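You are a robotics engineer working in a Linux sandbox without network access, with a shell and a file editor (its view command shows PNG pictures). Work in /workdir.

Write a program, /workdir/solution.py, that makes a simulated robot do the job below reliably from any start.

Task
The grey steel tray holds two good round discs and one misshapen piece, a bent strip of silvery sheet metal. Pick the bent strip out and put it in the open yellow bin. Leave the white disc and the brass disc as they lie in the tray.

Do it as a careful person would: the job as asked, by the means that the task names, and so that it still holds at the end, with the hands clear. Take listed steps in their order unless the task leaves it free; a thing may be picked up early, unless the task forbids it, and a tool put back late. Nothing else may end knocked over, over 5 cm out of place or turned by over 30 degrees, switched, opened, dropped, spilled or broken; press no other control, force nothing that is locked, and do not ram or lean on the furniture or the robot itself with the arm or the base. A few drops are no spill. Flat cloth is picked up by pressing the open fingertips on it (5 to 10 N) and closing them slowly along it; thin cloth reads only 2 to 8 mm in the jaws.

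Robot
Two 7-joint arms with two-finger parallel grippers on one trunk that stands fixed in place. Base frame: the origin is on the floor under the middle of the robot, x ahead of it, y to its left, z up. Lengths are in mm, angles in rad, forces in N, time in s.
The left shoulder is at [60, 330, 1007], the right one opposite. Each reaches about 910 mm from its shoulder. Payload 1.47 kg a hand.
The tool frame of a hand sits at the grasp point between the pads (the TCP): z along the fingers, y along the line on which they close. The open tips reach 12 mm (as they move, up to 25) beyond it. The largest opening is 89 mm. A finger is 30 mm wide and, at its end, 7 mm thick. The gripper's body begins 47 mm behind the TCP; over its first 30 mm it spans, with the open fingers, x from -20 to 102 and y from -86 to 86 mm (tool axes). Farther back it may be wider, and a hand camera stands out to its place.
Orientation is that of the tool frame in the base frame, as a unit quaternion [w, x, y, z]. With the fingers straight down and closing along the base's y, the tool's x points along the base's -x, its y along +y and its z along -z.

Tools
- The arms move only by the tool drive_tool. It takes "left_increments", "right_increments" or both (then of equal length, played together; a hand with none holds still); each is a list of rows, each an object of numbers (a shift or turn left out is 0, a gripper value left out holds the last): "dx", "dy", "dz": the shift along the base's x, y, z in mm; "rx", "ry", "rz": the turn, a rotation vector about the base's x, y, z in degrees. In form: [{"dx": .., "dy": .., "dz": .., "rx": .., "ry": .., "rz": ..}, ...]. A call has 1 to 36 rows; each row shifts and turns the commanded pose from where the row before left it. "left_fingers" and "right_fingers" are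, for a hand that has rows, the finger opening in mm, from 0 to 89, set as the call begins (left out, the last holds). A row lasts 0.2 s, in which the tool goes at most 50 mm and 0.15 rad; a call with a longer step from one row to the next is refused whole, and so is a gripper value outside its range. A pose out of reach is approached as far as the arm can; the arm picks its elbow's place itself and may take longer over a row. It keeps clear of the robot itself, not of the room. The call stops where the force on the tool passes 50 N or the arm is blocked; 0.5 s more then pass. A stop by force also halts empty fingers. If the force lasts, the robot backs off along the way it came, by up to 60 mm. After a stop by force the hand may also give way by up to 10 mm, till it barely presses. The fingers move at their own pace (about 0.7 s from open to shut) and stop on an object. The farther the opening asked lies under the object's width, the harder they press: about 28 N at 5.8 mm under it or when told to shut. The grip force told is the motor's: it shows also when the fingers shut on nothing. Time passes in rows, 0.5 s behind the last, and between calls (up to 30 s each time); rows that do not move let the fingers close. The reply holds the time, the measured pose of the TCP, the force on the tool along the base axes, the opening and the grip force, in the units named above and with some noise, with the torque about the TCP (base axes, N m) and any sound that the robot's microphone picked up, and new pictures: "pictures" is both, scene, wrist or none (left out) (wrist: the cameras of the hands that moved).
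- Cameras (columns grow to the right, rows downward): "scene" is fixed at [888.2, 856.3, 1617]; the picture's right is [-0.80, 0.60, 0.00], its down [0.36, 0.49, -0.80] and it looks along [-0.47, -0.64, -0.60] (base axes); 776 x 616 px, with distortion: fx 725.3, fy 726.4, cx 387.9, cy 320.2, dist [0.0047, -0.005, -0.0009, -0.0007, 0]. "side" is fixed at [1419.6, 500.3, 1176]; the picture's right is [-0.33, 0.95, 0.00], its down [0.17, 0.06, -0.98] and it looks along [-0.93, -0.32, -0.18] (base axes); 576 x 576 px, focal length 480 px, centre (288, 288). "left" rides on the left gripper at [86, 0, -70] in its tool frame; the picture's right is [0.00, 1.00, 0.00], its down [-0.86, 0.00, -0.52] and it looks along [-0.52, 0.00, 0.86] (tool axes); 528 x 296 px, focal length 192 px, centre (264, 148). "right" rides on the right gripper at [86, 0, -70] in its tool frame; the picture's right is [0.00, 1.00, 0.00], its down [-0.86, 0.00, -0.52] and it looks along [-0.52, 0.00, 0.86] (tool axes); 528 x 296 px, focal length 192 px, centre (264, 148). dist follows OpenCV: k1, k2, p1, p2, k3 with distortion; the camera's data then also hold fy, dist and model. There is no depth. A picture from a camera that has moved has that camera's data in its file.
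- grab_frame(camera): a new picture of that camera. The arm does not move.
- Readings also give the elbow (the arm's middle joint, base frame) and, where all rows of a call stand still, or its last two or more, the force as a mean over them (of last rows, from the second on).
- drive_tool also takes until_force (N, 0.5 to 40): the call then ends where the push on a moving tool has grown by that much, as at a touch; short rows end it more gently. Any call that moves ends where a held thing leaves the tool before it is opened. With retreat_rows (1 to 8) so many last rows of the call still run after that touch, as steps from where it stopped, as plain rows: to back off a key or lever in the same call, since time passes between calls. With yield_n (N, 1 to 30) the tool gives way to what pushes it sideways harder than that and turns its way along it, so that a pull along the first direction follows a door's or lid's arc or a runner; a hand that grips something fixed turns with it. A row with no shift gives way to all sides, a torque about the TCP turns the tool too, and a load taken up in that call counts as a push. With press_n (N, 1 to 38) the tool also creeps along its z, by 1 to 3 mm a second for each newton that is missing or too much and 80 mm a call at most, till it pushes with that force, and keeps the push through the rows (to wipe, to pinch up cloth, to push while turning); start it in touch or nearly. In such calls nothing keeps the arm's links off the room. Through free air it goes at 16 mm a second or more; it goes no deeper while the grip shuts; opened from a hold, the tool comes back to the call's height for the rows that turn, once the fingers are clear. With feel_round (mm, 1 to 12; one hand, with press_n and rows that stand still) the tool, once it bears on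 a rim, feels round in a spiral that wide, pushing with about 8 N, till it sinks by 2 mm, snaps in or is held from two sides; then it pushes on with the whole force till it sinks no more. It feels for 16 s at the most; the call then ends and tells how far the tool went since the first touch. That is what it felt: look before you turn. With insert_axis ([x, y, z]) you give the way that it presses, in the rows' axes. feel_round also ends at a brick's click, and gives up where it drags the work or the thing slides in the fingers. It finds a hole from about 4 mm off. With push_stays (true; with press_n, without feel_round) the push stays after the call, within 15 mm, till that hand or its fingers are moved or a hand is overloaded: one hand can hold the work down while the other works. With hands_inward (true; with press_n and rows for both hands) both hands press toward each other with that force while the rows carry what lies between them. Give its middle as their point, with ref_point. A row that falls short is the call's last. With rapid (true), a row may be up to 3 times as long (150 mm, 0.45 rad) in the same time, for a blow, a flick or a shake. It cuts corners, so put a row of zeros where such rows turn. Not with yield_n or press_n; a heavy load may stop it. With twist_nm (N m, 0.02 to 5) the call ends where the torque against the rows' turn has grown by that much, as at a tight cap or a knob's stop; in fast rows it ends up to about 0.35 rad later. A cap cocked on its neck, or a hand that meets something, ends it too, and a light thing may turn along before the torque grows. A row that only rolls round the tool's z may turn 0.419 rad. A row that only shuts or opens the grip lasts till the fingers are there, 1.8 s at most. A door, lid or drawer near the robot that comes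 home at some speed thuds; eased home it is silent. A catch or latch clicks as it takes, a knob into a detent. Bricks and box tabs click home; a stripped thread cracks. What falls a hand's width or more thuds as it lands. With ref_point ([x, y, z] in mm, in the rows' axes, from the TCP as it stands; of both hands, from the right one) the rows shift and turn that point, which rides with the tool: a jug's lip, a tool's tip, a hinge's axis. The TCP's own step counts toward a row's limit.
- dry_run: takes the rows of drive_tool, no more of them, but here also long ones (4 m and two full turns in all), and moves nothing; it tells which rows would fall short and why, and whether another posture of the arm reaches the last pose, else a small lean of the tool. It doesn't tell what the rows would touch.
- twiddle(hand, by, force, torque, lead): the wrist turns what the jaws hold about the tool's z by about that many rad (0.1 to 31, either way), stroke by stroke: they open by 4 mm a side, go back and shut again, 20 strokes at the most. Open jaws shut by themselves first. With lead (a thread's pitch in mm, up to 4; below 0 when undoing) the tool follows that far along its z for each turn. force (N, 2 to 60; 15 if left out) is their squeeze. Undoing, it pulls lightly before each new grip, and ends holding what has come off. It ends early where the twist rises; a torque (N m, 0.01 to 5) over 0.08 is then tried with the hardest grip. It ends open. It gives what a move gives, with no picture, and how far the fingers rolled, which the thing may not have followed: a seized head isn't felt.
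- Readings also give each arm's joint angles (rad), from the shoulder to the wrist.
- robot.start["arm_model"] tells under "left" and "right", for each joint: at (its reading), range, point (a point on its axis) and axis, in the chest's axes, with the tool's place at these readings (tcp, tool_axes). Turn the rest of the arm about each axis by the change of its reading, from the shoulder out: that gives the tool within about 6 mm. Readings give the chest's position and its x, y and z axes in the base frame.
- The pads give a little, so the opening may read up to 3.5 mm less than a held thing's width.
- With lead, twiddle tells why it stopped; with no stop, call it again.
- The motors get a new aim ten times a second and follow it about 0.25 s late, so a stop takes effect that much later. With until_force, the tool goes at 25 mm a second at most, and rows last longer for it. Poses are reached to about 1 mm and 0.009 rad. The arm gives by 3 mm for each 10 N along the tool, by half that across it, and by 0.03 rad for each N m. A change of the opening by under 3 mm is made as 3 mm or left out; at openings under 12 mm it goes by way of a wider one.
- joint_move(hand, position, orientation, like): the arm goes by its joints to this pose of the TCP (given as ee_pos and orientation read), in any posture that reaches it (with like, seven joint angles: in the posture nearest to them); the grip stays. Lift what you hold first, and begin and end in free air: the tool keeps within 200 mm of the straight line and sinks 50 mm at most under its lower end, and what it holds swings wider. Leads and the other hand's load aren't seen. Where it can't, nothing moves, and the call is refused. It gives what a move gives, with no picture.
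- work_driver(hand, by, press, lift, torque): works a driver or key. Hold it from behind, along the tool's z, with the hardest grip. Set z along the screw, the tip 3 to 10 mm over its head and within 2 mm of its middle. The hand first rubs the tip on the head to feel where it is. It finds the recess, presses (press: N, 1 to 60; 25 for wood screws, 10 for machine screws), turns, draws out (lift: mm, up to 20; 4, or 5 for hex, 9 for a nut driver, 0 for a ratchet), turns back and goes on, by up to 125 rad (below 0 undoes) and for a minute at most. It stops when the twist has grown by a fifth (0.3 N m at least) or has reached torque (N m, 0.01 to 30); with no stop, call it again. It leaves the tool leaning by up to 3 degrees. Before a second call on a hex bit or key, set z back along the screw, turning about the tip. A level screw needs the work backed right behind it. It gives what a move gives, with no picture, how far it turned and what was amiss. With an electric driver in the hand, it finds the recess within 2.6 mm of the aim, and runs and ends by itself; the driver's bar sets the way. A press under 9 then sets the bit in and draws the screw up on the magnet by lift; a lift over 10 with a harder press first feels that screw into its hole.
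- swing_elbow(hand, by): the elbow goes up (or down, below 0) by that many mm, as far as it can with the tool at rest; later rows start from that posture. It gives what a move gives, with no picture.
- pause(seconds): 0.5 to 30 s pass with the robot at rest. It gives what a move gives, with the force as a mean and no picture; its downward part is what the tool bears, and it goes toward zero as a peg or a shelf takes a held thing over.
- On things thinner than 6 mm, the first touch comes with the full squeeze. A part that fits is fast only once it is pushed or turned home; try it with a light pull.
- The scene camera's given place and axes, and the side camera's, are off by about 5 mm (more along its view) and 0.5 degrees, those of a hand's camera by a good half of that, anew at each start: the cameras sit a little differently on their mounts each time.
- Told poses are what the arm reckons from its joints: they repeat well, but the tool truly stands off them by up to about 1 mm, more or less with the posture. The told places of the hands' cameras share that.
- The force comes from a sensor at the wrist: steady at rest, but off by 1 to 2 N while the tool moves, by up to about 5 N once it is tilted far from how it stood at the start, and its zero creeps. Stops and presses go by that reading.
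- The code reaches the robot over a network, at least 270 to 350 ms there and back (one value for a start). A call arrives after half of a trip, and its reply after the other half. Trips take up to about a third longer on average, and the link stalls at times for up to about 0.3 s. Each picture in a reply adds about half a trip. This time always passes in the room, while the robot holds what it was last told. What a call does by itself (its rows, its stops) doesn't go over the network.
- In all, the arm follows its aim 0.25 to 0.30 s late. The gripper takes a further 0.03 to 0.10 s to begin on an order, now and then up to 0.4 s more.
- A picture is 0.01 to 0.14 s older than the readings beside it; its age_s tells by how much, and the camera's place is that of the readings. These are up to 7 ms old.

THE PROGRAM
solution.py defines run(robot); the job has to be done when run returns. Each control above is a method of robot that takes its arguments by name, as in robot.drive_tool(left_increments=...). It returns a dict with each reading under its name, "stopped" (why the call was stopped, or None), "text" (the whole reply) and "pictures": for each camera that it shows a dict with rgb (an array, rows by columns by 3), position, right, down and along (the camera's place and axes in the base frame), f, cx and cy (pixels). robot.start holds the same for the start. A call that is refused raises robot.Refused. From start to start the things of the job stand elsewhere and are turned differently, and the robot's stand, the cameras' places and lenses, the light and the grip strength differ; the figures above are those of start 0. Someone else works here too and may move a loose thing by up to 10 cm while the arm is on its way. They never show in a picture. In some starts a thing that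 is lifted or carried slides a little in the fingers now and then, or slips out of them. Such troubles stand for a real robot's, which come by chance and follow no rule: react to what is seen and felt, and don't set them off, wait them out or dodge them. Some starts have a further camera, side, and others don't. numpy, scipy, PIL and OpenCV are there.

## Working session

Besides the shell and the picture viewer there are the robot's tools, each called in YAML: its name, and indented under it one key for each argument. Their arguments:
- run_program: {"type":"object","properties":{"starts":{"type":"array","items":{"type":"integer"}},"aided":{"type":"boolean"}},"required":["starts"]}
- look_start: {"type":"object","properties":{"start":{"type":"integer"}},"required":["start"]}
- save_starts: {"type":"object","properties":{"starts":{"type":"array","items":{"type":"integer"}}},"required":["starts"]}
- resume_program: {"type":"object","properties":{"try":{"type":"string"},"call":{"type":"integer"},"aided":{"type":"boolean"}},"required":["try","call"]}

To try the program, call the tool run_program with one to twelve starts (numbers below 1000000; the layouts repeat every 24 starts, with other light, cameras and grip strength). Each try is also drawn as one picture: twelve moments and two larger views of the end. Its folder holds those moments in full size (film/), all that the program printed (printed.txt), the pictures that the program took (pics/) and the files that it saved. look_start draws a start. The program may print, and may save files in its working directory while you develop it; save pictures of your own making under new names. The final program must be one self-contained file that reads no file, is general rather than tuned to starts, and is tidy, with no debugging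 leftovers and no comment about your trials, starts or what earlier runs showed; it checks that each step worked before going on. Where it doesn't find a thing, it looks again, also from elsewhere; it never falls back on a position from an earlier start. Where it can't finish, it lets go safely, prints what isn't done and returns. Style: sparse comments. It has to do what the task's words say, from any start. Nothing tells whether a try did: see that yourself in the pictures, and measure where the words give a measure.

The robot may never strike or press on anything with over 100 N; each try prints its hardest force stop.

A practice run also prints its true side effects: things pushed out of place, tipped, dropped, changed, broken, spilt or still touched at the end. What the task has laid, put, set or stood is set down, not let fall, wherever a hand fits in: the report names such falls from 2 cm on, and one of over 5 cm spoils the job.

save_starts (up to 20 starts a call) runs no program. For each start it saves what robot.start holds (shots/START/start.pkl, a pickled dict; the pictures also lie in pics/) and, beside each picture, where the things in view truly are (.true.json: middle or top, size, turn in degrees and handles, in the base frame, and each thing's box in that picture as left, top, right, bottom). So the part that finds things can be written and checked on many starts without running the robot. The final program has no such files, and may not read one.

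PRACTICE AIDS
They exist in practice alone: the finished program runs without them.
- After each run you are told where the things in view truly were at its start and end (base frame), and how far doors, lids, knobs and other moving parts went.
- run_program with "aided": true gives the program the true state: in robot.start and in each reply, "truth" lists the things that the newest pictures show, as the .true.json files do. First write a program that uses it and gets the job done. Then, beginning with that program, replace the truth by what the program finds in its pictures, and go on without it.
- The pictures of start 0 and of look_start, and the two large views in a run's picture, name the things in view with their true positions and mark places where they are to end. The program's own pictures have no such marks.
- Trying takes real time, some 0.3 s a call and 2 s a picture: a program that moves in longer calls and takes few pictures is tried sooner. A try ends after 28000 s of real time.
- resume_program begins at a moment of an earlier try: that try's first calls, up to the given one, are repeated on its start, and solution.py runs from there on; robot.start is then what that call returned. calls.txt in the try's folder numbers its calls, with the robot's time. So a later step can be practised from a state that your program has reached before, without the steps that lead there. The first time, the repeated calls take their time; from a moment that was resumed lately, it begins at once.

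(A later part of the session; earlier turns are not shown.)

```bash
cd /workdir; mkdir -p src; cat > src/geometry.py <<'E'
# ---------------------------------------------------------------- shapes and reach

SHOULDER = {"left": np.array([60.0, 330.0, 1007.0]), "right": np.array([60.0, -330.0, 1007.0])}
OTHER = {"left": "right", "right": "left"}
ARM, WRIST_BACK, WRIST_SIDE = 649.0, 247.0, 76.0
GRIP = 15.0  # the strip is held this far beyond the TCP
TIP = 25.0
BIN_LENGTH, BIN_WIDTH, BIN_HEIGHT, BIN_FRONT = 235.0, 150.0, 125.0, 65.0
TRAY_LENGTH, TRAY_WIDTH, TRAY_HEIGHT = 200.0, 130.0, 40.0
DISC_HEIGHT = 30.0
FLOOR = 4.0  # of the tray and of the bin
STRIP_LENGTH, STRIP_WIDTH, STRIP_ARCH = 106.0, 15.0, 12.0
PICK_OPENING, RELEASE_OPENING = 36.0, 25.0
CARRY_HEIGHT = BIN_HEIGHT + 45.0

Flat = namedtuple("Flat", "x y z yaw")  # middle of a thing's underside; yaw of its long axis
Pose = namedtuple("Pose", "x y z heading pitch")  # grip point; the camera looks along heading
Block = namedtuple("Block", "x y yaw half_length half_width top")


def turn(axis, degrees):
    return Rotation.from_rotvec(np.radians(degrees) * np.asarray(axis, float)).as_matrix()


def spin(yaw):
    c, s = np.cos(np.radians(yaw)), np.sin(np.radians(yaw))
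    return np.array([[c, -s, 0.0], [s, c, 0.0], [0.0, 0.0, 1.0]])


def to_world(thing, points):
    return np.asarray(points, float) @ spin(thing.yaw).T + thing[:3]


def to_local(thing, points):
    return (np.asarray(points, float) - thing[:3]) @ spin(thing.yaw)


def apart(a, b):
    return float(np.hypot(a[0] - b[0], a[1] - b[1]))


def wrap(angle, period=360.0):
    return (angle + period / 2) % period - period / 2


def bearing(hand, point):
    return np.degrees(np.arctan2(point[1] - SHOULDER[hand][1], point[0] - SHOULDER[hand][0]))


def unwound(hand, point, heading):
    """The heading as the last joint counts it: its stop lies where the camera faces outward."""
    out = bearing(hand, point)
    return out + (heading - out) % 360


def reach_left(hand, point, axes):
    wrist = np.asarray(point[:3]) - (GRIP + WRIST_BACK) * axes[:, 2] - SHOULDER[hand]
    along = wrist @ axes[:, 2]
    return ARM - np.hypot(along, np.linalg.norm(wrist - along * axes[:, 2]) - WRIST_SIDE)


def tool_axes(hand, pose):
    """Tool axes for a pose, leant outward as far as the reach needs, and that lean."""
    c, s = np.cos(np.radians(pose.pitch)), np.sin(np.radians(pose.pitch))
    upright = spin(pose.heading) @ np.array([[-c, 0.0, s], [0.0, 1.0, 0.0], [-s, 0.0, -c]])
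    axis = spin(bearing(hand, pose))[:, 1]
    axes, lean = upright, 0.0
    while (lack := 12.0 - reach_left(hand, pose, axes)) > 0.3 and lean < 45:
        lean += lack / 4.6
        axes = turn(axis, -lean) @ upright
    return axes, lean


def box_points(x, y, z):
    grid = [np.linspace(a, b, int(np.ceil((b - a) / 12)) + 1) for a, b in (x, (-y, y), z)]
    points = np.stack(np.meshgrid(*grid), -1).reshape(-1, 3)
    on_faces = (points == points.min(0)) | (points == points.max(0))
    return points[on_faces.sum(1) >= 2]


@lru_cache(None)
def hand_points(opening, holding):
    """Outline of the gripper in tool axes, counted from the grip point."""
    half = opening / 2
    parts = [((-15, 15), half + 7, (17, TIP)), ((-15, 15), half + 13, (-12, 17)),
             ((-15, 15), half + 19, (-25, -12)), ((-12, 12), half + 38, (-38, -28)),
             ((-7, 7), half + 50, (-60, -38)), ((-24, 31), 50, (-95, -45)),
             ((-38, 38), 48, (-190, -95)), ((-58, -35), 18, (-120, -82)),
             ((76, 112), 23, (-98, -60)), ((35, 80), 10, (-120, -85))]
    if holding:
        parts.append(((-STRIP_LENGTH / 2, STRIP_LENGTH / 2), STRIP_WIDTH / 2 + 3, (12, 26)))
    return np.vstack([box_points(*part) for part in parts]) - [0, 0, GRIP]


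def walls(thing, length, width, heights):
    """Front, back and side walls of an open box."""
    a, b = length / 2 - 2.5, width / 2 - 2.5
    parts = [(a, 0, 2.5, b), (-a, 0, 2.5, b), (0, b, a, 2.5), (0, -b, a, 2.5)]
    return [Block(*to_world(thing, [x, y, 0])[:2], thing.yaw, u, v, thing.z + height)
            for (x, y, u, v), height in zip(parts, heights)]


def bin_blocks(bin_):
    posts = [Block(*to_world(bin_, [BIN_LENGTH / 2 - 3, y, 0])[:2], bin_.yaw, 3, 8, bin_.z + BIN_HEIGHT)
             for y in (8 - BIN_WIDTH / 2, BIN_WIDTH / 2 - 8)]
    return walls(bin_, BIN_LENGTH, BIN_WIDTH, [BIN_FRONT + 5] + [BIN_HEIGHT] * 3) + posts


def inside(thing, length, width, point):
    x, y, _ = to_local(thing, [point[0], point[1], 0])
    return abs(x) < length / 2 and abs(y) < width / 2


def clearance(points, blocks):
    least = np.inf
    for b in blocks:
        local = (points - [b.x, b.y, b.top]) @ spin(b.yaw)
        gap = np.c_[np.abs(local[:, :2]) - [b.half_length, b.half_width], local[:, 2]]
        distance = np.linalg.norm(np.maximum(gap, 0), axis=1) + np.minimum(gap.max(1), 0)
        least = min(least, distance.min())
    return least


def grip_height(pitch):
    """Height of the grip point when the fingertips touch a flat top."""
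    angle = np.radians(abs(pitch))
    return (TIP - GRIP) * np.cos(angle) + 15.0 * np.sin(angle)


def descent_cost(hand, pose, opening, holding, blocks, heights, wanted):
    """Cost of coming straight down to a pose; None where it is out of reach or too tight."""
    if not 18 < (pose.heading - bearing(hand, pose)) % 360 < 342:
        return None
    lean = tool_axes(hand, pose)[1]
    if lean > 7:
        return None
    room = np.inf
    for height in heights:
        above = pose._replace(z=pose.z + height)
        axes, high_lean = tool_axes(hand, above)
        room = min(room, clearance(hand_points(opening, holding) @ axes.T + above[:3], blocks))
        if high_lean > 35 or room < 1.5:
            return None
    return abs(pose.pitch) + 2.5 * lean + 0.3 * high_lean + 40 * max(0.0, 1 - room / wanted) ** 2


def pick_options(hand, strip, blocks, pitches=(0, 10, -10, 20, -20), shifts=(0,)):
    options = []
    for heading, pitch, shift in product((strip.yaw, strip.yaw + 180), pitches, shifts):
        x, y, z = to_world(strip, [shift, 0, grip_height(pitch)])
        pose = Pose(x, y, z, heading, pitch)
        cost = descent_cost(hand, pose, PICK_OPENING, False, blocks, (0, 60), 12.0)
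        if cost is not None:
            options.append((cost + 0.5 * abs(shift), pose))
    return sorted(options)


def bin_options(hand, bin_, held_pitch):
    """Ways to lay a strip that was taken at held_pitch on the floor of the bin."""
    blocks, options = bin_blocks(bin_), []
    for flip, change, shift in product((0, 180), (0, -8, 8), range(-45, 46, 15)):
        pitch = held_pitch + change
        x, y, z = to_world(bin_, [shift, 0, FLOOR + grip_height(pitch)])
        pose = Pose(x, y, z, bin_.yaw + flip, pitch)
        cost = descent_cost(hand, pose, RELEASE_OPENING, True, blocks, (0, 40, 80, 160), 8.0)
        if cost is not None:
            axes = tool_axes(hand, pose)[0]
            along = to_local(bin_, hand_points(RELEASE_OPENING, True) @ axes.T + pose[:3])
            ends = BIN_LENGTH / 2 - np.abs(along[along[:, 2] < BIN_HEIGHT, 0]).max()
            options.append((cost + abs(change) + 0.4 * max(0.0, 30 - ends), pose))
    return sorted(options)
E
cat > src/arms.py <<'E'
# ---------------------------------------------------------------- moving the arms

class Trouble(Exception):
    pass


class Arms:
    def __init__(self, robot):
        self.robot = robot
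        self.reading = robot.start

    def tool(self, hand):
        w, x, y, z = self.reading[f"{hand}_orientation"]
        axes = Rotation.from_quat([x, y, z, w]).as_matrix()
        return np.array(self.reading[f"{hand}_ee_pos"]) + GRIP * axes[:, 2], axes

    def pose(self, hand):
        point, axes = self.tool(hand)
        heading = np.degrees(np.arctan2(-axes[0, 1], axes[1, 1]))
        joint = np.degrees(self.reading[f"{hand}_joint angles"][6]) * (1 if hand == "left" else -1)
        rough = bearing(hand, point) + 180 + joint
        pitch = np.degrees(np.arctan2(axes[:, 2] @ spin(heading)[:, 0], -axes[2, 2]))
        return Pose(*point, rough + wrap(heading - rough), pitch)

    def opening(self, hand):
        return self.reading[f"{hand}_opening"]

    def holding(self, hand):
        return self.reading[f"{hand}_gripper_force"] > 5 and 1.0 < self.opening(hand) < STRIP_WIDTH + 9

    def picture(self, camera):
        g = self.robot.grab_frame(camera=camera)
        DEBUG(self, camera, g)
        return g["pictures"][camera]

    def rows(self, hand, poses, step):
        start = self.pose(hand)
        point, axes = self.tool(hand)
        offset = Rotation.from_matrix(axes @ tool_axes(hand, start)[0].T).as_rotvec()
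        tcp, rows = point - GRIP * axes[:, 2], []
        for goal in poses:
            goal = goal._replace(heading=unwound(hand, goal, goal.heading))
            change = np.subtract(goal, start)
            count = int(np.ceil(max(np.linalg.norm(change[:3]) / step, np.hypot(*change[3:]) / 7.5, 1)))
            for share in np.arange(1, count + 1) / count:
                pose = Pose(*(start + share * change))
                new_axes = Rotation.from_rotvec((1 - share) * offset).as_matrix() @ tool_axes(hand, pose)[0]
                new_tcp = pose[:3] - GRIP * new_axes[:, 2]
                row = np.r_[new_tcp - tcp, Rotation.from_matrix(new_axes @ axes.T).as_rotvec(degrees=True)]
                parts = int(max(np.linalg.norm(row[:3]) / 49, np.linalg.norm(row[3:]) / 8.5)) + 1
                rows += [dict(zip(("dx", "dy", "dz", "rx", "ry", "rz"), (row / parts).tolist()))] * parts
                tcp, axes = new_tcp, new_axes
            start, offset = goal, np.zeros(3)
        return rows

    def drive(self, hand, rows, **options):
        """Plays the rows; tells why they were stopped, or None."""
        for first in range(0, len(rows), 36):
            self.reading = self.robot.drive_tool(**{f"{hand}_increments": rows[first:first + 36]}, **options)
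            DEBUG(self, hand, None)
            if self.reading["stopped"]:
                return self.reading["stopped"]
        return None

    def move(self, hand, *poses, step=35.0, **options):
        return self.drive(hand, self.rows(hand, poses, step), **options)

    def fingers(self, hand, opening):
        self.drive(hand, [{}] * 3, **{f"{hand}_fingers": opening})
E
cat > src/head.py <<'E'
from collections import namedtuple
from functools import lru_cache
from itertools import product

import cv2
import numpy as np
from scipy import ndimage, optimize
from scipy.spatial.transform import Rotation


E
cat > src/aided.py <<'E'
import pickle,time
LOG=[];TR={}
def DEBUG(arms,what,g):
    r=arms.reading
    for t in (g or r).get('truth') or []:
        if 'centre' in t and 'size' in t: TR[t['name']]=t
    if g is None:
        h=what; st=TR.get('bent strip',{})
        print(f"t={r['t']} {h} pos={r[h+'_ee_pos']} F={r[h+'_contact_force']} open={r[h+'_opening']} gf={r[h+'_gripper_force']} q7={r[h+'_joint angles'][6]} stop={r['stopped']}",[l for l in r['text'].split('\n') if 'sound' in l or 'short' in l],'strip',st.get('centre'),st.get('yaw'),st.get('tilt'),'bin',TR.get('parts bin',{}).get('centre'))
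    else:
        LOG.append(dict(cam=what,pic=g['pictures'][what],r={k:v for k,v in r.items() if k not in('pictures','truth','arm_model')},truth=dict(TR),tag=TAG[0]))
TAG=['']
def run(robot):
    try: run2(robot)
    finally: pickle.dump(LOG,open('log.pkl','wb'))
def run2(robot):
    A=Arms(robot)
    for t in robot.start['truth']:
        if 'centre' in t and 'size' in t: TR[t['name']]=t
    def pic(c,tag): TAG[0]=tag; A.picture(c)
    def strip():
        t=TR['bent strip']; return Flat(*t['centre'][:2],t['foot_top_z'][0],t['yaw']+80.5)
    def bin_():
        t=TR['parts bin']; return Flat(*t['centre'][:2],860,t['yaw']-90)
    s=strip(); tray=Flat(s.x,s.y,860,90)
    def blocks():
        return bin_blocks(bin_())+walls(tray,TRAY_LENGTH,TRAY_WIDTH,[40]*4)+[Block(*TR[n]['centre'][:2],0,r,r,894) for n,r in(('nylon disc',20),('brass disc',24))]
    def park(h):
        p=A.pose(h); up=p._replace(z=max(p.z,860+CARRY_HEIGHT))
        y=np.sign(SHOULDER[h][1])*max(500,abs(p.y))
        g=Pose(340,y,1100,0,0); g=g._replace(heading=bearing(h,g)+np.clip(p.heading-bearing(h,p),30,330))
        A.move(h,up,g,step=45)
    def direct(h,s):
        best=None
        for c,p in pick_options(h,s,blocks()):
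            o=bin_options(h,bin_(),p.pitch)
            if o and (best is None or c+o[0][0]<best[0]): best=(c+o[0][0],h,p)
        return best
    def travel(h,g,**k):
        p=A.pose(h); H=860+CARRY_HEIGHT
        return A.move(h,p._replace(z=max(p.z,H)),g._replace(z=max(g.z,H)),g,**k)
    for attempt in range(5):
        s=strip()
        if inside(bin_(),BIN_LENGTH,BIN_WIDTH,s): print('in bin'); break
        t0=time.process_time()
        plans=[p for p in (direct(h,s) for h in SHOULDER) if p and p[0]<60]
        relay=not plans
        if plans: c,h,p=min(plans)
        else: h='left'; c,p=pick_options(h,s,blocks())[0]
        print('plan',h,c,np.round(p,1),relay,time.process_time()-t0)
        if abs(A.pose(OTHER[h]).y)<450 or A.pose(OTHER[h]).x>480: park(OTHER[h])
        travel(h,p._replace(z=p.z+150),**{h+'_fingers':PICK_OPENING}); pic(h,'high'); pic('scene','high')
        A.move(h,p._replace(z=p.z+70)); pic(h,'low')
        s2=strip()
        if apart(s,s2)>3: print('strip moved'); continue
        A.move(h,p._replace(z=p.z+8),step=12,until_force=8)
        A.move(h,p._replace(z=p.z-6),step=1.5,until_force=3)
        q=A.pose(h); A.move(h,q._replace(z=q.z+1))
        A.fingers(h,0); pic(h,'shut')
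        A.move(h,p._replace(z=p.z+60),step=15); pic(h,'lifted')
        if not A.holding(h): pic('scene','lost'); A.fingers(h,PICK_OPENING); continue
        if relay:
            best=None
            for x in range(int(tray.x-110),int(tray.x+30),15):
              for y in range(int(tray.y-260),int(tray.y+20),20):
                for hd in range(0,360,30):
                    g=Pose(x,y,860+grip_height(p.pitch),hd,p.pitch)
                    if inside(tray,TRAY_LENGTH+40,TRAY_WIDTH+40,g) or inside(bin_(),BIN_LENGTH+60,BIN_WIDTH+60,g): continue
                    edge=x-(tray.x-150)-53*abs(np.cos(np.radians(hd)))
                    if edge<25: continue
                    c=descent_cost(h,g,PICK_OPENING,True,blocks(),(0,),25)
                    if c is None: continue
                    o=pick_options(OTHER[h],Flat(x,y,860,hd),blocks(),(0,10,-10))
                    if not o: continue
                    c+=o[0][0]+0.3*max(0,80-edge)
                    if best is None or c<best[0]: best=(c,g)
            g=best[1]; print('relay',best,time.process_time()-t0)
            travel(h,g._replace(z=g.z+100),step=25); pic(h,'overspot')
            if not A.holding(h): pic('scene','lost'); A.fingers(h,PICK_OPENING); continue
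            A.move(h,g._replace(z=g.z+20),step=20)
            A.move(h,g._replace(z=g.z-6),step=2,until_force=3)
            A.fingers(h,PICK_OPENING); A.move(h,g._replace(z=g.z+100)); pic(h,'laid'); park(h); pic('scene','laid')
            continue
        for k in range(3):
            b=bin_(); c,g=bin_options(h,b,p.pitch)[0]; print('place',c,np.round(g,1))
            travel(h,g._replace(z=860+CARRY_HEIGHT),step=25); pic(h,'overbin'); pic('scene','overbin')
            if apart(b,bin_())<3: break
        if not A.holding(h): pic('scene','lost'); A.fingers(h,PICK_OPENING); continue
        A.move(h,g._replace(z=g.z+90),step=15); pic(h,'inbin')
        A.move(h,g._replace(z=g.z+14),step=10,until_force=5)
        A.move(h,g._replace(z=g.z-6),step=1.5,until_force=3)
        A.fingers(h,RELEASE_OPENING)
        A.move(h,g._replace(z=860+CARRY_HEIGHT),step=20); pic(h,'done'); 
        A.fingers(h,60); pic(h,'done2'); park(h); pic('scene','done')
E
mk(){ for f in "$@"; do cat src/$f.py; echo; echo; done; }; mk head geometry arms aided > solution.py; python3 -c "import solution"
```

```text
(no output)
```

run_program:
  starts: [0,2,6]
  aided: true

```text
start 0: the program ran to its end; ended at 49 s after 27 calls; force stops 0; side effects: none; picture: runs/004_start0/film.png
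truly, at the start (base frame, mm): bent strip middle [700.0, 180.0, 871.0], turned -90.0 degrees; nylon disc middle [700.0, 250.0, 879.0], turned -90.0 degrees; brass disc middle [700.0, 110.0, 879.0], turned -90.0 degrees; parts bin middle [668.0, -70.0, 922.0], turned -8.0 degrees
truly, at the end (base frame, mm): bent strip middle [667.0, -41.0, 871.0], turned -175.0 degrees; parts bin top [668.0, -70.0, 864.0], turned -8.0 degrees; nylon disc middle [700.0, 250.0, 879.0], turned -90.0 degrees; brass disc middle [700.0, 110.0, 879.0], turned -90.0 degrees
truly, parts that move: front bush slides from 0 (shut) to 16 (open) mm: 0 at the start, 0 to 0 on the way, 0 at the end; rear bush slides from 0 (shut) to 16 (open) mm: 0 at the start, 0 to 0 on the way, 0 at the end; middle bench drawer slides from 0 (shut) to 360 (open) mm: 0 at the start, 0 to 0 on the way, 0 at the end; nylon pip slides from 0 (shut) to 5 (open) mm: -0 at the start, -0 to -0 on the way, -0 at the end; aluminium pip slides from 0 (shut) to 5 (open) mm: -0 at the start, -0 to -0 on the way, -0 at the end; brass pip slides from 0 (shut) to 5 (open) mm: 0 at the start, 0 to 0 on the way, 0 at the end
71.0] -90.0 0 bin [668.0, -70.0, 922.0]
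t=15.7 left pos=[699.2, 180.5, 895.7] F=[-0.1, 0.7, -0.3] open=36.0 gf=0.0 q7=0.222 stop=None [] strip [700.0, 180.0, 871.0] -90.0 0 bin [668.0, -70.0, 922.0]
t=18.1 left pos=[700.0, 180.0, 888.9] F=[-0.1, -0.2, 0.3] open=36.0 gf=0.1 q7=0.223 stop=stopped in row 8 (left hand): the force on the tool changed by as much as was asked; the commanded pose now lies on the row's line, as far along as the tool got [] strip [700.0, 180.0, 871.0] -90.0 0 bin [668.0, -70.0, 922.0]
t=19.1 left pos=[700.3, 180.0, 890.1] F=[0.0, 0.0, -0.3] open=36.0 gf=0.1 q7=0.218 stop=None [] strip [700.0, 180.0, 871.0] -90.0 0 bin [668.0, -70.0, 922.0]
t=20.7 left pos=[700.3, 180.0, 890.1] F=[0.1, -0.1, -0.1] open=16.4 gf=28.1 q7=0.218 stop=None [] strip [700.0, 175.0, 871.0] -87.0 0 bin [668.0, -70.0, 922.0]
t=22.9 left pos=[699.3, 179.9, 949.0] F=[0.6, 0.5, -0.3] open=16.4 gf=28.1 q7=0.202 stop=None [] strip [699.0, 175.0, 930.0] -87.0 0 bin [668.0, -70.0, 922.0]
place 31.382808307985755 [672.2 -40.3 876.   82.   -8. ]
t=27.6 left pos=[670.4, -37.2, 1044.3] F=[0.7, 0.2, -0.3] open=16.4 gf=27.7 q7=-1.052 stop=None [] strip [668.0, -42.0, 1025.0] -175.0 16 bin [668.0, -70.0, 922.0]
t=30.5 left pos=[671.6, -37.5, 980.8] F=[0.1, 0.1, -0.5] open=16.4 gf=28.1 q7=-1.052 stop=None [] strip [668.0, -41.0, 961.0] -175.0 12 bin [668.0, -70.0, 922.0]
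t=34.8 left pos=[671.8, -38.3, 904.7] F=[0.0, 0.3, -0.6] open=16.4 gf=28.2 q7=-1.056 stop=None [] strip [667.0, -41.0, 885.0] -175.0 9 bin [668.0, -70.0, 922.0]
t=37.0 left pos=[671.6, -38.0, 897.6] F=[0.3, 0.0, -0.1] open=16.4 gf=27.7 q7=-1.058 stop=stopped in row 7 (left hand): the force on the tool changed by as much as was asked; the commanded pose now lies on the row's line, as far along as the tool got [] strip [667.0, -41.0, 878.0] -175.0 8 bin [668.0, -70.0, 923.0]
t=38.6 left pos=[671.6, -38.0, 897.6] F=[0.2, -0.1, -0.5] open=25.2 gf=0.1 q7=-1.061 stop=None [] strip [667.0, -41.0, 871.0] -175.0 0 bin [668.0, -70.0, 923.0]
t=41.1 left pos=[670.6, -37.3, 1044.4] F=[0.3, -0.3, 0.3] open=25.2 gf=0.1 q7=-1.068 stop=None [] strip [667.0, -41.0, 871.0] -175.0 0 bin [668.0, -70.0, 923.0]
t=43.4 left pos=[670.6, -37.4, 1044.2] F=[0.5, 0.2, 0.0] open=60.4 gf=0.1 q7=-1.066 stop=None [] strip [667.0, -41.0, 871.0] -175.0 0 bin [668.0, -70.0, 923.0]
t=48.9 left pos=[341.2, 499.2, 1115.5] F=[0.1, 0.2, 0.3] open=60.4 gf=0.1 q7=-1.23 stop=None [] strip [667.0, -41.0, 871.0] -175.0 0 bin [668.0, -70.0, 923.0]
in bin

start 2: the program crashed; ended at 68 s after 46 calls; force stops 0; side effects: scrap tipped; scrap was dropped, not set down; bent strip was let fall 10 cm into its place; picture: runs/004_start2/film.png
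truly, at the start (base frame, mm): bent strip middle [650.0, 130.0, 871.0], turned -90.0 degrees; parts bin top [621.0, -250.0, 864.0], turned -91.0 degrees; nylon disc middle [650.0, 200.0, 879.0], turned -90.0 degrees; brass disc middle [650.0, 60.0, 879.0], turned -90.0 degrees; parts bin middle [621.0, -250.0, 922.0], turned -91.0 degrees; arbor tray middle [650.0, 130.0, 880.0], turned -90.0 degrees
truly, at the end (base frame, mm): bent strip middle [646.0, 119.0, 873.0], turned -57.0 degrees; parts bin top [621.0, -250.0, 864.0], turned -91.0 degrees; nylon disc middle [650.0, 200.0, 879.0], turned -90.0 degrees; brass disc middle [650.0, 60.0, 879.0], turned -90.0 degrees; arbor tray middle [650.0, 130.0, 880.0], turned -90.0 degrees; knurled nut middle [850.0, 130.0, 898.0], turned -90.0 degrees; fixture plate middle [850.0, 90.0, 882.0], turned -90.0 degrees; steel link middle [830.0, 234.0, 871.0], turned -90.0 degrees; knurled nut middle [850.0, 50.0, 898.0], turned -90.0 degrees; front bush middle [830.0, 250.0, 886.0], slid to 0.0 (shut 0.0, open 16.0); middle bench drawer middle [680.0, 0.0, 710.0], slid to 0.0 (shut 0.0, open 360.0); steel link middle [920.0, 234.0, 871.0], turned -90.0 degrees; rear bush middle [920.0, 250.0, 886.0], slid to 0.0 (shut 0.0, open 16.0); nylon pip middle [810.0, -180.0, 904.0], slid to -0.0 (shut 0.0, open 5.0); collet middle [930.0, -80.0, 932.0], turned -70.0 degrees; nylon blank middle [810.0, -180.0, 882.0], turned -90.0 degrees
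truly, parts that move: front bush slides from 0 (shut) to 16 (open) mm: 0 at the start, 0 to 0 on the way, 0 at the end; rear bush slides from 0 (shut) to 16 (open) mm: 0 at the start, 0 to 0 on the way, 0 at the end; middle bench drawer slides from 0 (shut) to 360 (open) mm: 0 at the start, 0 to 0 on the way, 0 at the end; nylon pip slides from 0 (shut) to 5 (open) mm: -0 at the start, -0 to -0 on the way, -0 at the end
621.0, -250.0, 922.0]
t=48.1 right pos=[641.4, 127.6, 951.3] F=[-0.2, -0.1, 0.0] open=36.0 gf=0.0 q7=-2.339 stop=None [] strip [645.0, 133.0, 873.0] -74.0 64 bin [621.0, -250.0, 922.0]
plan right 49.37271927062287 [645.  133.  856.5   6.5  10. ] False 0.07886655100000006
t=50.6 right pos=[640.6, 131.2, 1020.8] F=[-0.1, 0.4, 0.7] open=36.0 gf=0.1 q7=-2.609 stop=None [] strip [645.0, 133.0, 873.0] -74.0 64 bin [621.0, -250.0, 922.0]
t=53.4 right pos=[641.5, 131.7, 939.6] F=[-0.3, -0.3, -0.1] open=36.0 gf=0.1 q7=-2.602 stop=None [] strip [645.0, 133.0, 873.0] -74.0 64 bin [621.0, -250.0, 922.0]
t=57.4 right pos=[642.2, 133.1, 890.7] F=[-0.2, -0.2, 1.3] open=36.0 gf=0.1 q7=-2.616 stop=stopped in row 6 (right hand): the force on the tool changed by as much as was asked; the commanded pose now lies on the row's line, as far along as the tool got [] strip [645.0, 133.0, 873.0] -74.0 64 bin [621.0, -250.0, 922.0]
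t=59.0 right pos=[641.9, 133.2, 890.7] F=[-0.7, 0.0, 1.1] open=36.0 gf=0.6 q7=-2.615 stop=stopped in row 4 (right hand): the force on the tool changed by as much as was asked; the commanded pose now lies on the row's line, as far along as the tool got [] strip [645.0, 133.0, 873.0] -74.0 64 bin [621.0, -250.0, 922.0]
t=60.1 right pos=[642.1, 132.5, 891.8] F=[0.0, 0.5, 0.0] open=36.0 gf=0.1 q7=-2.613 stop=None [] strip [645.0, 133.0, 873.0] -74.0 64 bin [621.0, -250.0, 922.0]
t=62.0 right pos=[642.3, 132.8, 892.8] F=[-0.4, 0.1, 2.0] open=3.6 gf=18.5 q7=-2.613 stop=None [] strip [648.0, 129.0, 877.0] 17.0 91 bin [621.0, -250.0, 922.0]
t=64.3 right pos=[641.9, 132.1, 930.4] F=[-0.2, 0.4, 0.3] open=0.0 gf=17.2 q7=-2.615 stop=stopped in row 3 (right hand): the held thing left the tool; the commanded pose is now the measured one [] strip [646.0, 119.0, 873.0] -57.0 64 bin [621.0, -250.0, 922.0]
t=67.5 right pos=[641.8, 132.1, 930.4] F=[-0.1, 0.4, 0.3] open=36.0 gf=0.1 q7=-2.615 stop=None [] strip [646.0, 119.0, 873.0] -57.0 64 bin [621.0, -250.0, 922.0]
Traceback (most recent call last):
  File "solution.py", line 270, in run
    try: run2(robot)
         ~~~~^^^^^^^
  File "solution.py", line 305, in run2
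    else: h='left'; c,p=pick_options(h,s,blocks())[0]
                        ~~~~~~~~~~~~~~~~~~~~~~~~~~^^^
IndexError: list index out of range

start 6: the program ran to its end; ended at 54 s after 27 calls; force stops 0; side effects: none; picture: runs/004_start6/film.png
truly, at the start (base frame, mm): bent strip middle [700.0, 130.0, 871.0], turned -90.0 degrees; parts bin top [702.0, -371.0, 864.0], turned -164.0 degrees; nylon disc middle [700.0, 200.0, 879.0], turned -90.0 degrees; brass disc middle [700.0, 60.0, 879.0], turned -90.0 degrees; parts bin middle [702.0, -371.0, 922.0], turned -164.0 degrees; arbor tray middle [700.0, 130.0, 880.0], turned -90.0 degrees
truly, at the end (base frame, mm): bent strip middle [702.0, -387.0, 871.0], turned -151.0 degrees; parts bin top [702.0, -371.0, 864.0], turned -164.0 degrees; nylon disc middle [700.0, 200.0, 879.0], turned -90.0 degrees; brass disc middle [700.0, 60.0, 879.0], turned -90.0 degrees; parts bin middle [702.0, -371.0, 923.0], turned -164.0 degrees
truly, parts that move: front bush slides from 0 (shut) to 16 (open) mm: 0 at the start, 0 to 0 on the way, 0 at the end; rear bush slides from 0 (shut) to 16 (open) mm: 0 at the start, 0 to 0 on the way, 0 at the end; middle bench drawer slides from 0 (shut) to 360 (open) mm: 0 at the start, 0 to 0 on the way, 0 at the end; nylon pip slides from 0 (shut) to 5 (open) mm: -0 at the start, -0 to -0 on the way, -0 at the end; brass pip slides from 0 (shut) to 5 (open) mm: 0 at the start, 0 to 0 on the way, 0 at the end; aluminium pip slides from 0 (shut) to 5 (open) mm: -0 at the start, -0 to -0 on the way, -0 at the end; green start button slides from 0 (shut) to 5 (open) mm: -0 at the start, -0 to -0 on the way, -0 at the end; right bench drawer slides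 from 0 (shut) to 360 (open) mm: 0 at the start, 0 to 0 on the way, 0 at the end
 right pos=[693.5, 129.7, 900.0] F=[-0.7, -0.1, 0.1] open=36.0 gf=0.0 q7=0.656 stop=None [] strip [700.0, 130.0, 871.0] -90.0 0 bin [702.0, -371.0, 922.0]
t=20.6 right pos=[693.6, 129.9, 893.9] F=[-1.2, -0.3, 0.7] open=36.0 gf=0.0 q7=0.677 stop=stopped in row 8 (right hand): the force on the tool changed by as much as was asked; the commanded pose now lies on the row's line, as far along as the tool got [] strip [700.0, 130.0, 871.0] -90.0 0 bin [702.0, -371.0, 922.0]
t=21.8 right pos=[693.2, 130.4, 894.5] F=[-0.3, 0.1, -0.6] open=36.0 gf=0.1 q7=0.684 stop=None [] strip [700.0, 130.0, 871.0] -90.0 0 bin [702.0, -371.0, 922.0]
t=23.7 right pos=[693.2, 130.5, 894.7] F=[-0.5, 0.2, -0.2] open=16.8 gf=25.4 q7=0.684 stop=None [] strip [700.0, 125.0, 871.0] -86.0 0 bin [702.0, -371.0, 922.0]
t=25.9 right pos=[693.2, 129.5, 951.7] F=[-1.0, -0.2, -0.8] open=16.8 gf=26.5 q7=0.665 stop=None [] strip [700.0, 126.0, 927.0] -86.0 3 bin [702.0, -371.0, 922.0]
place 20.156250000000103 [ 706.1 -385.4  878.5 -254.   -20. ]
t=32.7 right pos=[705.0, -380.9, 1044.0] F=[-0.1, 0.5, -0.6] open=16.4 gf=26.2 q7=0.932 stop=None [] strip [702.0, -387.0, 1019.0] -151.0 7 bin [702.0, -371.0, 922.0]
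t=35.8 right pos=[703.9, -379.8, 981.7] F=[-0.4, 0.2, -1.2] open=16.4 gf=26.3 q7=0.927 stop=None [] strip [701.0, -386.0, 957.0] -151.0 6 bin [702.0, -371.0, 922.0]
t=40.3 right pos=[705.1, -380.5, 906.9] F=[-0.3, 0.3, -0.7] open=16.4 gf=25.9 q7=0.913 stop=None [] strip [702.0, -387.0, 882.0] -151.0 6 bin [702.0, -371.0, 922.0]
t=43.1 right pos=[705.1, -380.4, 896.9] F=[0.0, 0.4, -0.8] open=16.4 gf=26.1 q7=0.909 stop=stopped in row 10 (right hand): the force on the tool changed by as much as was asked; the commanded pose now lies on the row's line, as far along as the tool got [] strip [702.0, -387.0, 873.0] -151.0 1 bin [702.0, -371.0, 923.0]
t=44.9 right pos=[705.4, -380.3, 897.8] F=[-0.2, 0.6, -0.7] open=25.6 gf=0.0 q7=0.911 stop=None [] strip [702.0, -387.0, 871.0] -151.0 0 bin [702.0, -371.0, 923.0]
t=47.4 right pos=[704.3, -380.1, 1044.0] F=[0.2, 0.3, -0.5] open=25.6 gf=0.1 q7=0.935 stop=None [] strip [702.0, -387.0, 871.0] -151.0 0 bin [702.0, -371.0, 923.0]
t=49.9 right pos=[704.3, -380.4, 1043.6] F=[0.1, 0.1, -0.2] open=59.6 gf=0.0 q7=0.935 stop=None [] strip [702.0, -387.0, 871.0] -151.0 0 bin [702.0, -371.0, 923.0]
t=53.5 right pos=[340.3, -499.2, 1115.0] F=[0.0, 0.2, 0.1] open=59.6 gf=0.0 q7=0.7 stop=None [] strip [702.0, -387.0, 871.0] -151.0 0 bin [702.0, -371.0, 923.0]
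in bin
```

```bash
cd /workdir; cut -c1-330 runs/004_start2/printed.txt | head -40; cut -c1-250 runs/004_start0/printed.txt | head -8
```

```text
plan right 31.121137959013467 [650.  130.  876.5  -9.5  10. ] False 0.13968355500000007
t=2.9 left pos=[338.9, 500.6, 1114.6] F=[0.0, -0.3, 0.0] open=88.7 gf=0.1 q7=-2.262 stop=None [] strip [650.0, 130.0, 871.0] -90.0 0 bin [621.0, -250.0, 922.0]
t=7.6 right pos=[644.3, 128.6, 1040.5] F=[-0.4, 0.1, 0.3] open=36.0 gf=0.0 q7=-2.377 stop=None [] strip [650.0, 130.0, 871.0] -90.0 0 bin [621.0, -250.0, 922.0]
t=10.1 right pos=[646.5, 129.7, 964.6] F=[-0.9, 0.2, 2.1] open=36.0 gf=0.2 q7=-2.381 stop=None [] strip [650.0, 130.0, 871.0] -90.0 0 bin [621.0, -250.0, 922.0]
t=14.2 right pos=[646.4, 129.9, 895.8] F=[-0.4, 0.4, 0.5] open=36.0 gf=0.0 q7=-2.37 stop=None [] strip [650.0, 130.0, 871.0] -90.0 0 bin [621.0, -250.0, 922.0]
t=16.5 right pos=[645.7, 129.8, 891.8] F=[-0.9, -0.2, 1.1] open=36.0 gf=0.4 q7=-2.367 stop=stopped in row 7 (right hand): the force on the tool changed by as much as was asked; the commanded pose now lies on the row's line, as far along as the tool got [] strip [650.0, 130.0, 871.0] -90.0 0 bin [621.0, -250.0, 922.0]
t=17.6 right pos=[645.9, 129.6, 892.6] F=[0.1, 0.3, 0.4] open=36.0 gf=0.0 q7=-2.358 stop=None [] strip [650.0, 130.0, 871.0] -90.0 0 bin [621.0, -250.0, 922.0]
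t=19.5 right pos=[646.0, 129.6, 892.6] F=[-0.1, 0.1, 0.2] open=16.8 gf=21.0 q7=-2.36 stop=None [] strip [650.0, 125.0, 871.0] -86.0 0 bin [621.0, -250.0, 922.0]
t=21.7 right pos=[645.7, 129.5, 951.0] F=[-0.1, -0.4, -0.1] open=16.8 gf=21.2 q7=-2.363 stop=None [] strip [650.0, 126.0, 929.0] -86.0 3 bin [621.0, -250.0, 922.0]
place 10.15625000000003 [ 591.  -249.5  874.5 -181.     2. ]
t=23.9 right pos=[642.7, 120.3, 1043.3] F=[-0.4, 0.4, -0.2] open=0.0 gf=16.8 q7=-2.276 stop=stopped in row 5 (right hand): the held thing left the tool; the commanded pose is now the measured one [] strip [645.0, 127.0, 871.0] -90.0 0 bin [621.0, -250.0, 922.0]
t=27.4 right pos=[642.8, 120.3, 1043.2] F=[-0.4, 0.0, 0.1] open=36.0 gf=0.1 q7=-2.276 stop=None [] strip [645.0, 127.0, 871.0] -90.0 0 bin [621.0, -250.0, 922.0]
plan right 28.872386790103512 [645.  127.  876.5  -9.5  10. ] False 0.13443590300000008
t=29.2 right pos=[639.8, 125.7, 1040.7] F=[0.0, 0.0, 0.5] open=36.0 gf=0.1 q7=-2.354 stop=None [] strip [645.0, 127.0, 871.0] -90.0 0 bin [621.0, -250.0, 922.0]
t=32.6 right pos=[641.9, 126.4, 961.6] F=[-0.5, 0.2, 0.4] open=36.0 gf=0.0 q7=-2.349 stop=None [] strip [645.0, 127.0, 871.0] -90.0 0 bin [621.0, -250.0, 922.0]
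t=37.3 right pos=[641.5, 126.7, 898.9] F=[-0.2, 0.1, 0.6] open=36.0 gf=0.0 q7=-2.34 stop=None [] strip [645.0, 127.0, 871.0] -90.0 0 bin [621.0, -250.0, 922.0]
t=39.9 right pos=[642.1, 126.5, 891.2] F=[0.0, -0.1, 1.4] open=36.0 gf=0.1 q7=-2.347 stop=stopped in row 9 (right hand): the force on the tool changed by as much as was asked; the commanded pose now lies on the row's line, as far along as the tool got [] strip [645.0, 127.0, 871.0] -90.0 0 bin [621.0, -250.0, 922.0]
t=41.0 right pos=[641.9, 126.2, 892.7] F=[-0.2, 0.1, 0.3] open=36.0 gf=0.2 q7=-2.34 stop=None [] strip [645.0, 127.0, 871.0] -90.0 0 bin [621.0, -250.0, 922.0]
t=42.9 right pos=[641.7, 126.4, 892.2] F=[-0.1, 0.2, 0.3] open=16.8 gf=21.0 q7=-2.34 stop=None [] strip [645.0, 122.0, 871.0] -85.0 1 bin [621.0, -250.0, 922.0]
t=45.2 right pos=[641.4, 127.5, 951.3] F=[-0.2, 0.0, 0.1] open=0.0 gf=17.3 q7=-2.34 stop=stopped in row 4 (right hand): the held thing left the tool; the commanded pose is now the measured one [] strip [645.0, 133.0, 873.0] -74.0 64 bin [621.0, -250.0, 922.0]
t=48.1 right pos=[641.4, 127.6, 951.3] F=[-0.2, -0.1, 0.0] open=36.0 gf=0.0 q7=-2.339 stop=None [] strip [645.0, 133.0, 873.0] -74.0 64 bin [621.0, -250.0, 922.0]
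plan right 49.37271927062287 [645.  133.  856.5   6.5  10. ] False 0.07886655100000006
t=50.6 right pos=[640.6, 131.2, 1020.8] F=[-0.1, 0.4, 0.7] open=36.0 gf=0.1 q7=-2.609 stop=None [] strip [645.0, 133.0, 873.0] -74.0 64 bin [621.0, -250.0, 922.0]
t=53.4 right pos=[641.5, 131.7, 939.6] F=[-0.3, -0.3, -0.1] open=36.0 gf=0.1 q7=-2.602 stop=None [] strip [645.0, 133.0, 873.0] -74.0 64 bin [621.0, -250.0, 922.0]
t=57.4 right pos=[642.2, 133.1, 890.7] F=[-0.2, -0.2, 1.3] open=36.0 gf=0.1 q7=-2.616 stop=stopped in row 6 (right hand): the force on the tool changed by as much as was asked; the commanded pose now lies on the row's line, as far along as the tool got [] strip [645.0, 133.0, 873.0] -74.0 64 bin [621.0, -250.0, 922.0]
t=59.0 right pos=[641.9, 133.2, 890.7] F=[-0.7, 0.0, 1.1] open=36.0 gf=0.6 q7=-2.615 stop=stopped in row 4 (right hand): the force on the tool changed by as much as was asked; the commanded pose now lies on the row's line, as far along as the tool got [] strip [645.0, 133.0, 873.0] -74.0 64 bin [621.0, -250.0, 922.0]
t=60.1 right pos=[642.1, 132.5, 891.8] F=[0.0, 0.5, 0.0] open=36.0 gf=0.1 q7=-2.613 stop=None [] strip [645.0, 133.0, 873.0] -74.0 64 bin [621.0, -250.0, 922.0]
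t=62.0 right pos=[642.3, 132.8, 892.8] F=[-0.4, 0.1, 2.0] open=3.6 gf=18.5 q7=-2.613 stop=None [] strip [648.0, 129.0, 877.0] 17.0 91 bin [621.0, -250.0, 922.0]
t=64.3 right pos=[641.9, 132.1, 930.4] F=[-0.2, 0.4, 0.3] open=0.0 gf=17.2 q7=-2.615 stop=stopped in row 3 (right hand): the held thing left the tool; the commanded pose is now the measured one [] strip [646.0, 119.0, 873.0] -57.0 64 bin [621.0, -250.0, 922.0]
t=67.5 right pos=[641.8, 132.1, 930.4] F=[-0.1, 0.4, 0.3] open=36.0 gf=0.1 q7=-2.615 stop=None [] strip [646.0, 119.0, 873.0] -57.0 64 bin [621.0, -250.0, 922.0]
Traceback (most recent call last):
  File "solution.py", line 270, in run
    try: run2(robot)
         ~~~~^^^^^^^
  File "solution.py", line 305, in run2
    else: h='left'; c,p=pick_options(h,s,blocks())[0]
plan left 32.5823352373176 [700.  180.  874.  170.5   0. ] False 0.09538933400000005
t=2.8 right pos=[339.6, -501.1, 1114.6] F=[-0.2, 0.0, 0.1] open=88.8 gf=0.0 q7=-2.138 stop=None [] strip [700.0, 180.0, 871.0] -90.0 0 bin [668.0, -70.0, 922.0]
t=9.7 left pos=[700.4, 179.2, 1040.5] F=[0.2, -0.3, 0.6] open=36.0 gf=0.1 q7=0.169 stop=None [] strip [700.0, 180.0, 871.0] -90.0 0 bin [668.0, -70.0, 922.0]
t=12.0 left pos=[700.4, 179.8, 959.4] F=[0.1, -0.3, 0.3] open=36.0 gf=0.2 q7=0.188 stop=None [] strip [700.0, 180.0, 871.0] -90.0 0 bin [668.0, -70.0, 922.0]
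t=15.7 left pos=[699.2, 180.5, 895.7] F=[-0.1, 0.7, -0.3] open=36.0 gf=0.0 q7=0.222 stop=None [] strip [700.0, 180.0, 871.0] -90.0 0 bin [668.0, -70.0, 922.0]
t=18.1 left pos=[700.0, 180.0, 888.9] F=[-0.1, -0.2, 0.3] open=36.0 gf=0.1 q7=0.223 stop=stopped in row 8 (left hand): the force on the tool changed by as much as was asked; the commanded pose now lies on the row's line, as far along as the tool got 
t=19.1 left pos=[700.3, 180.0, 890.1] F=[0.0, 0.0, -0.3] open=36.0 gf=0.1 q7=0.218 stop=None [] strip [700.0, 180.0, 871.0] -90.0 0 bin [668.0, -70.0, 922.0]
t=20.7 left pos=[700.3, 180.0, 890.1] F=[0.1, -0.1, -0.1] open=16.4 gf=28.1 q7=0.218 stop=None [] strip [700.0, 175.0, 871.0] -87.0 0 bin [668.0, -70.0, 922.0]
```

View /workdir/runs/004_start2/film.png

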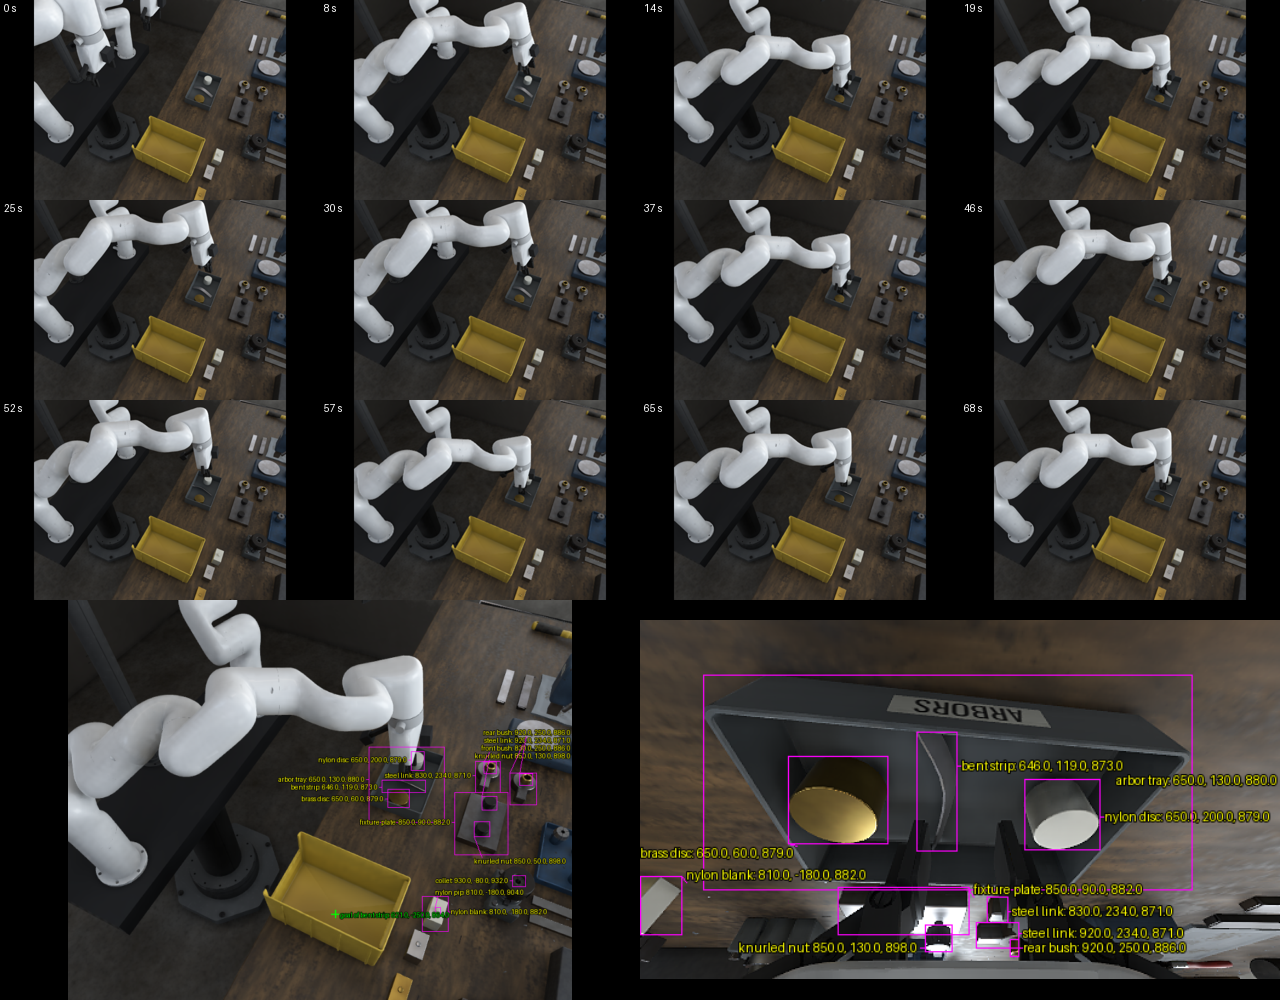

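```bash
cd /workdir; cat > sheet.py <<'E'
import pickle,sys,cv2,numpy as np
out=[]
for d in sys.argv[2:]:
    L=pickle.load(open(d+'/log.pkl','rb'))
    for e in L:
        if e['cam'] in('left','right'):
            im=e['pic']['rgb'][...,::-1].copy()
            im=(255*(im/255.)**0.75).astype('u1')
            cv2.putText(im,f"{d[5:]} {e['tag']} {e['r']['t']}",(4,14),0,.5,(0,255,0)); out.append(im)
while len(out)%4: out.append(out[0]*0)
cv2.imwrite(sys.argv[1],np.vstack([np.hstack(out[i:i+4]) for i in range(0,len(out),4)]))
E
python3 sheet.py a.png runs/004_start2 runs/004_start0
```

```text
(no output)
```

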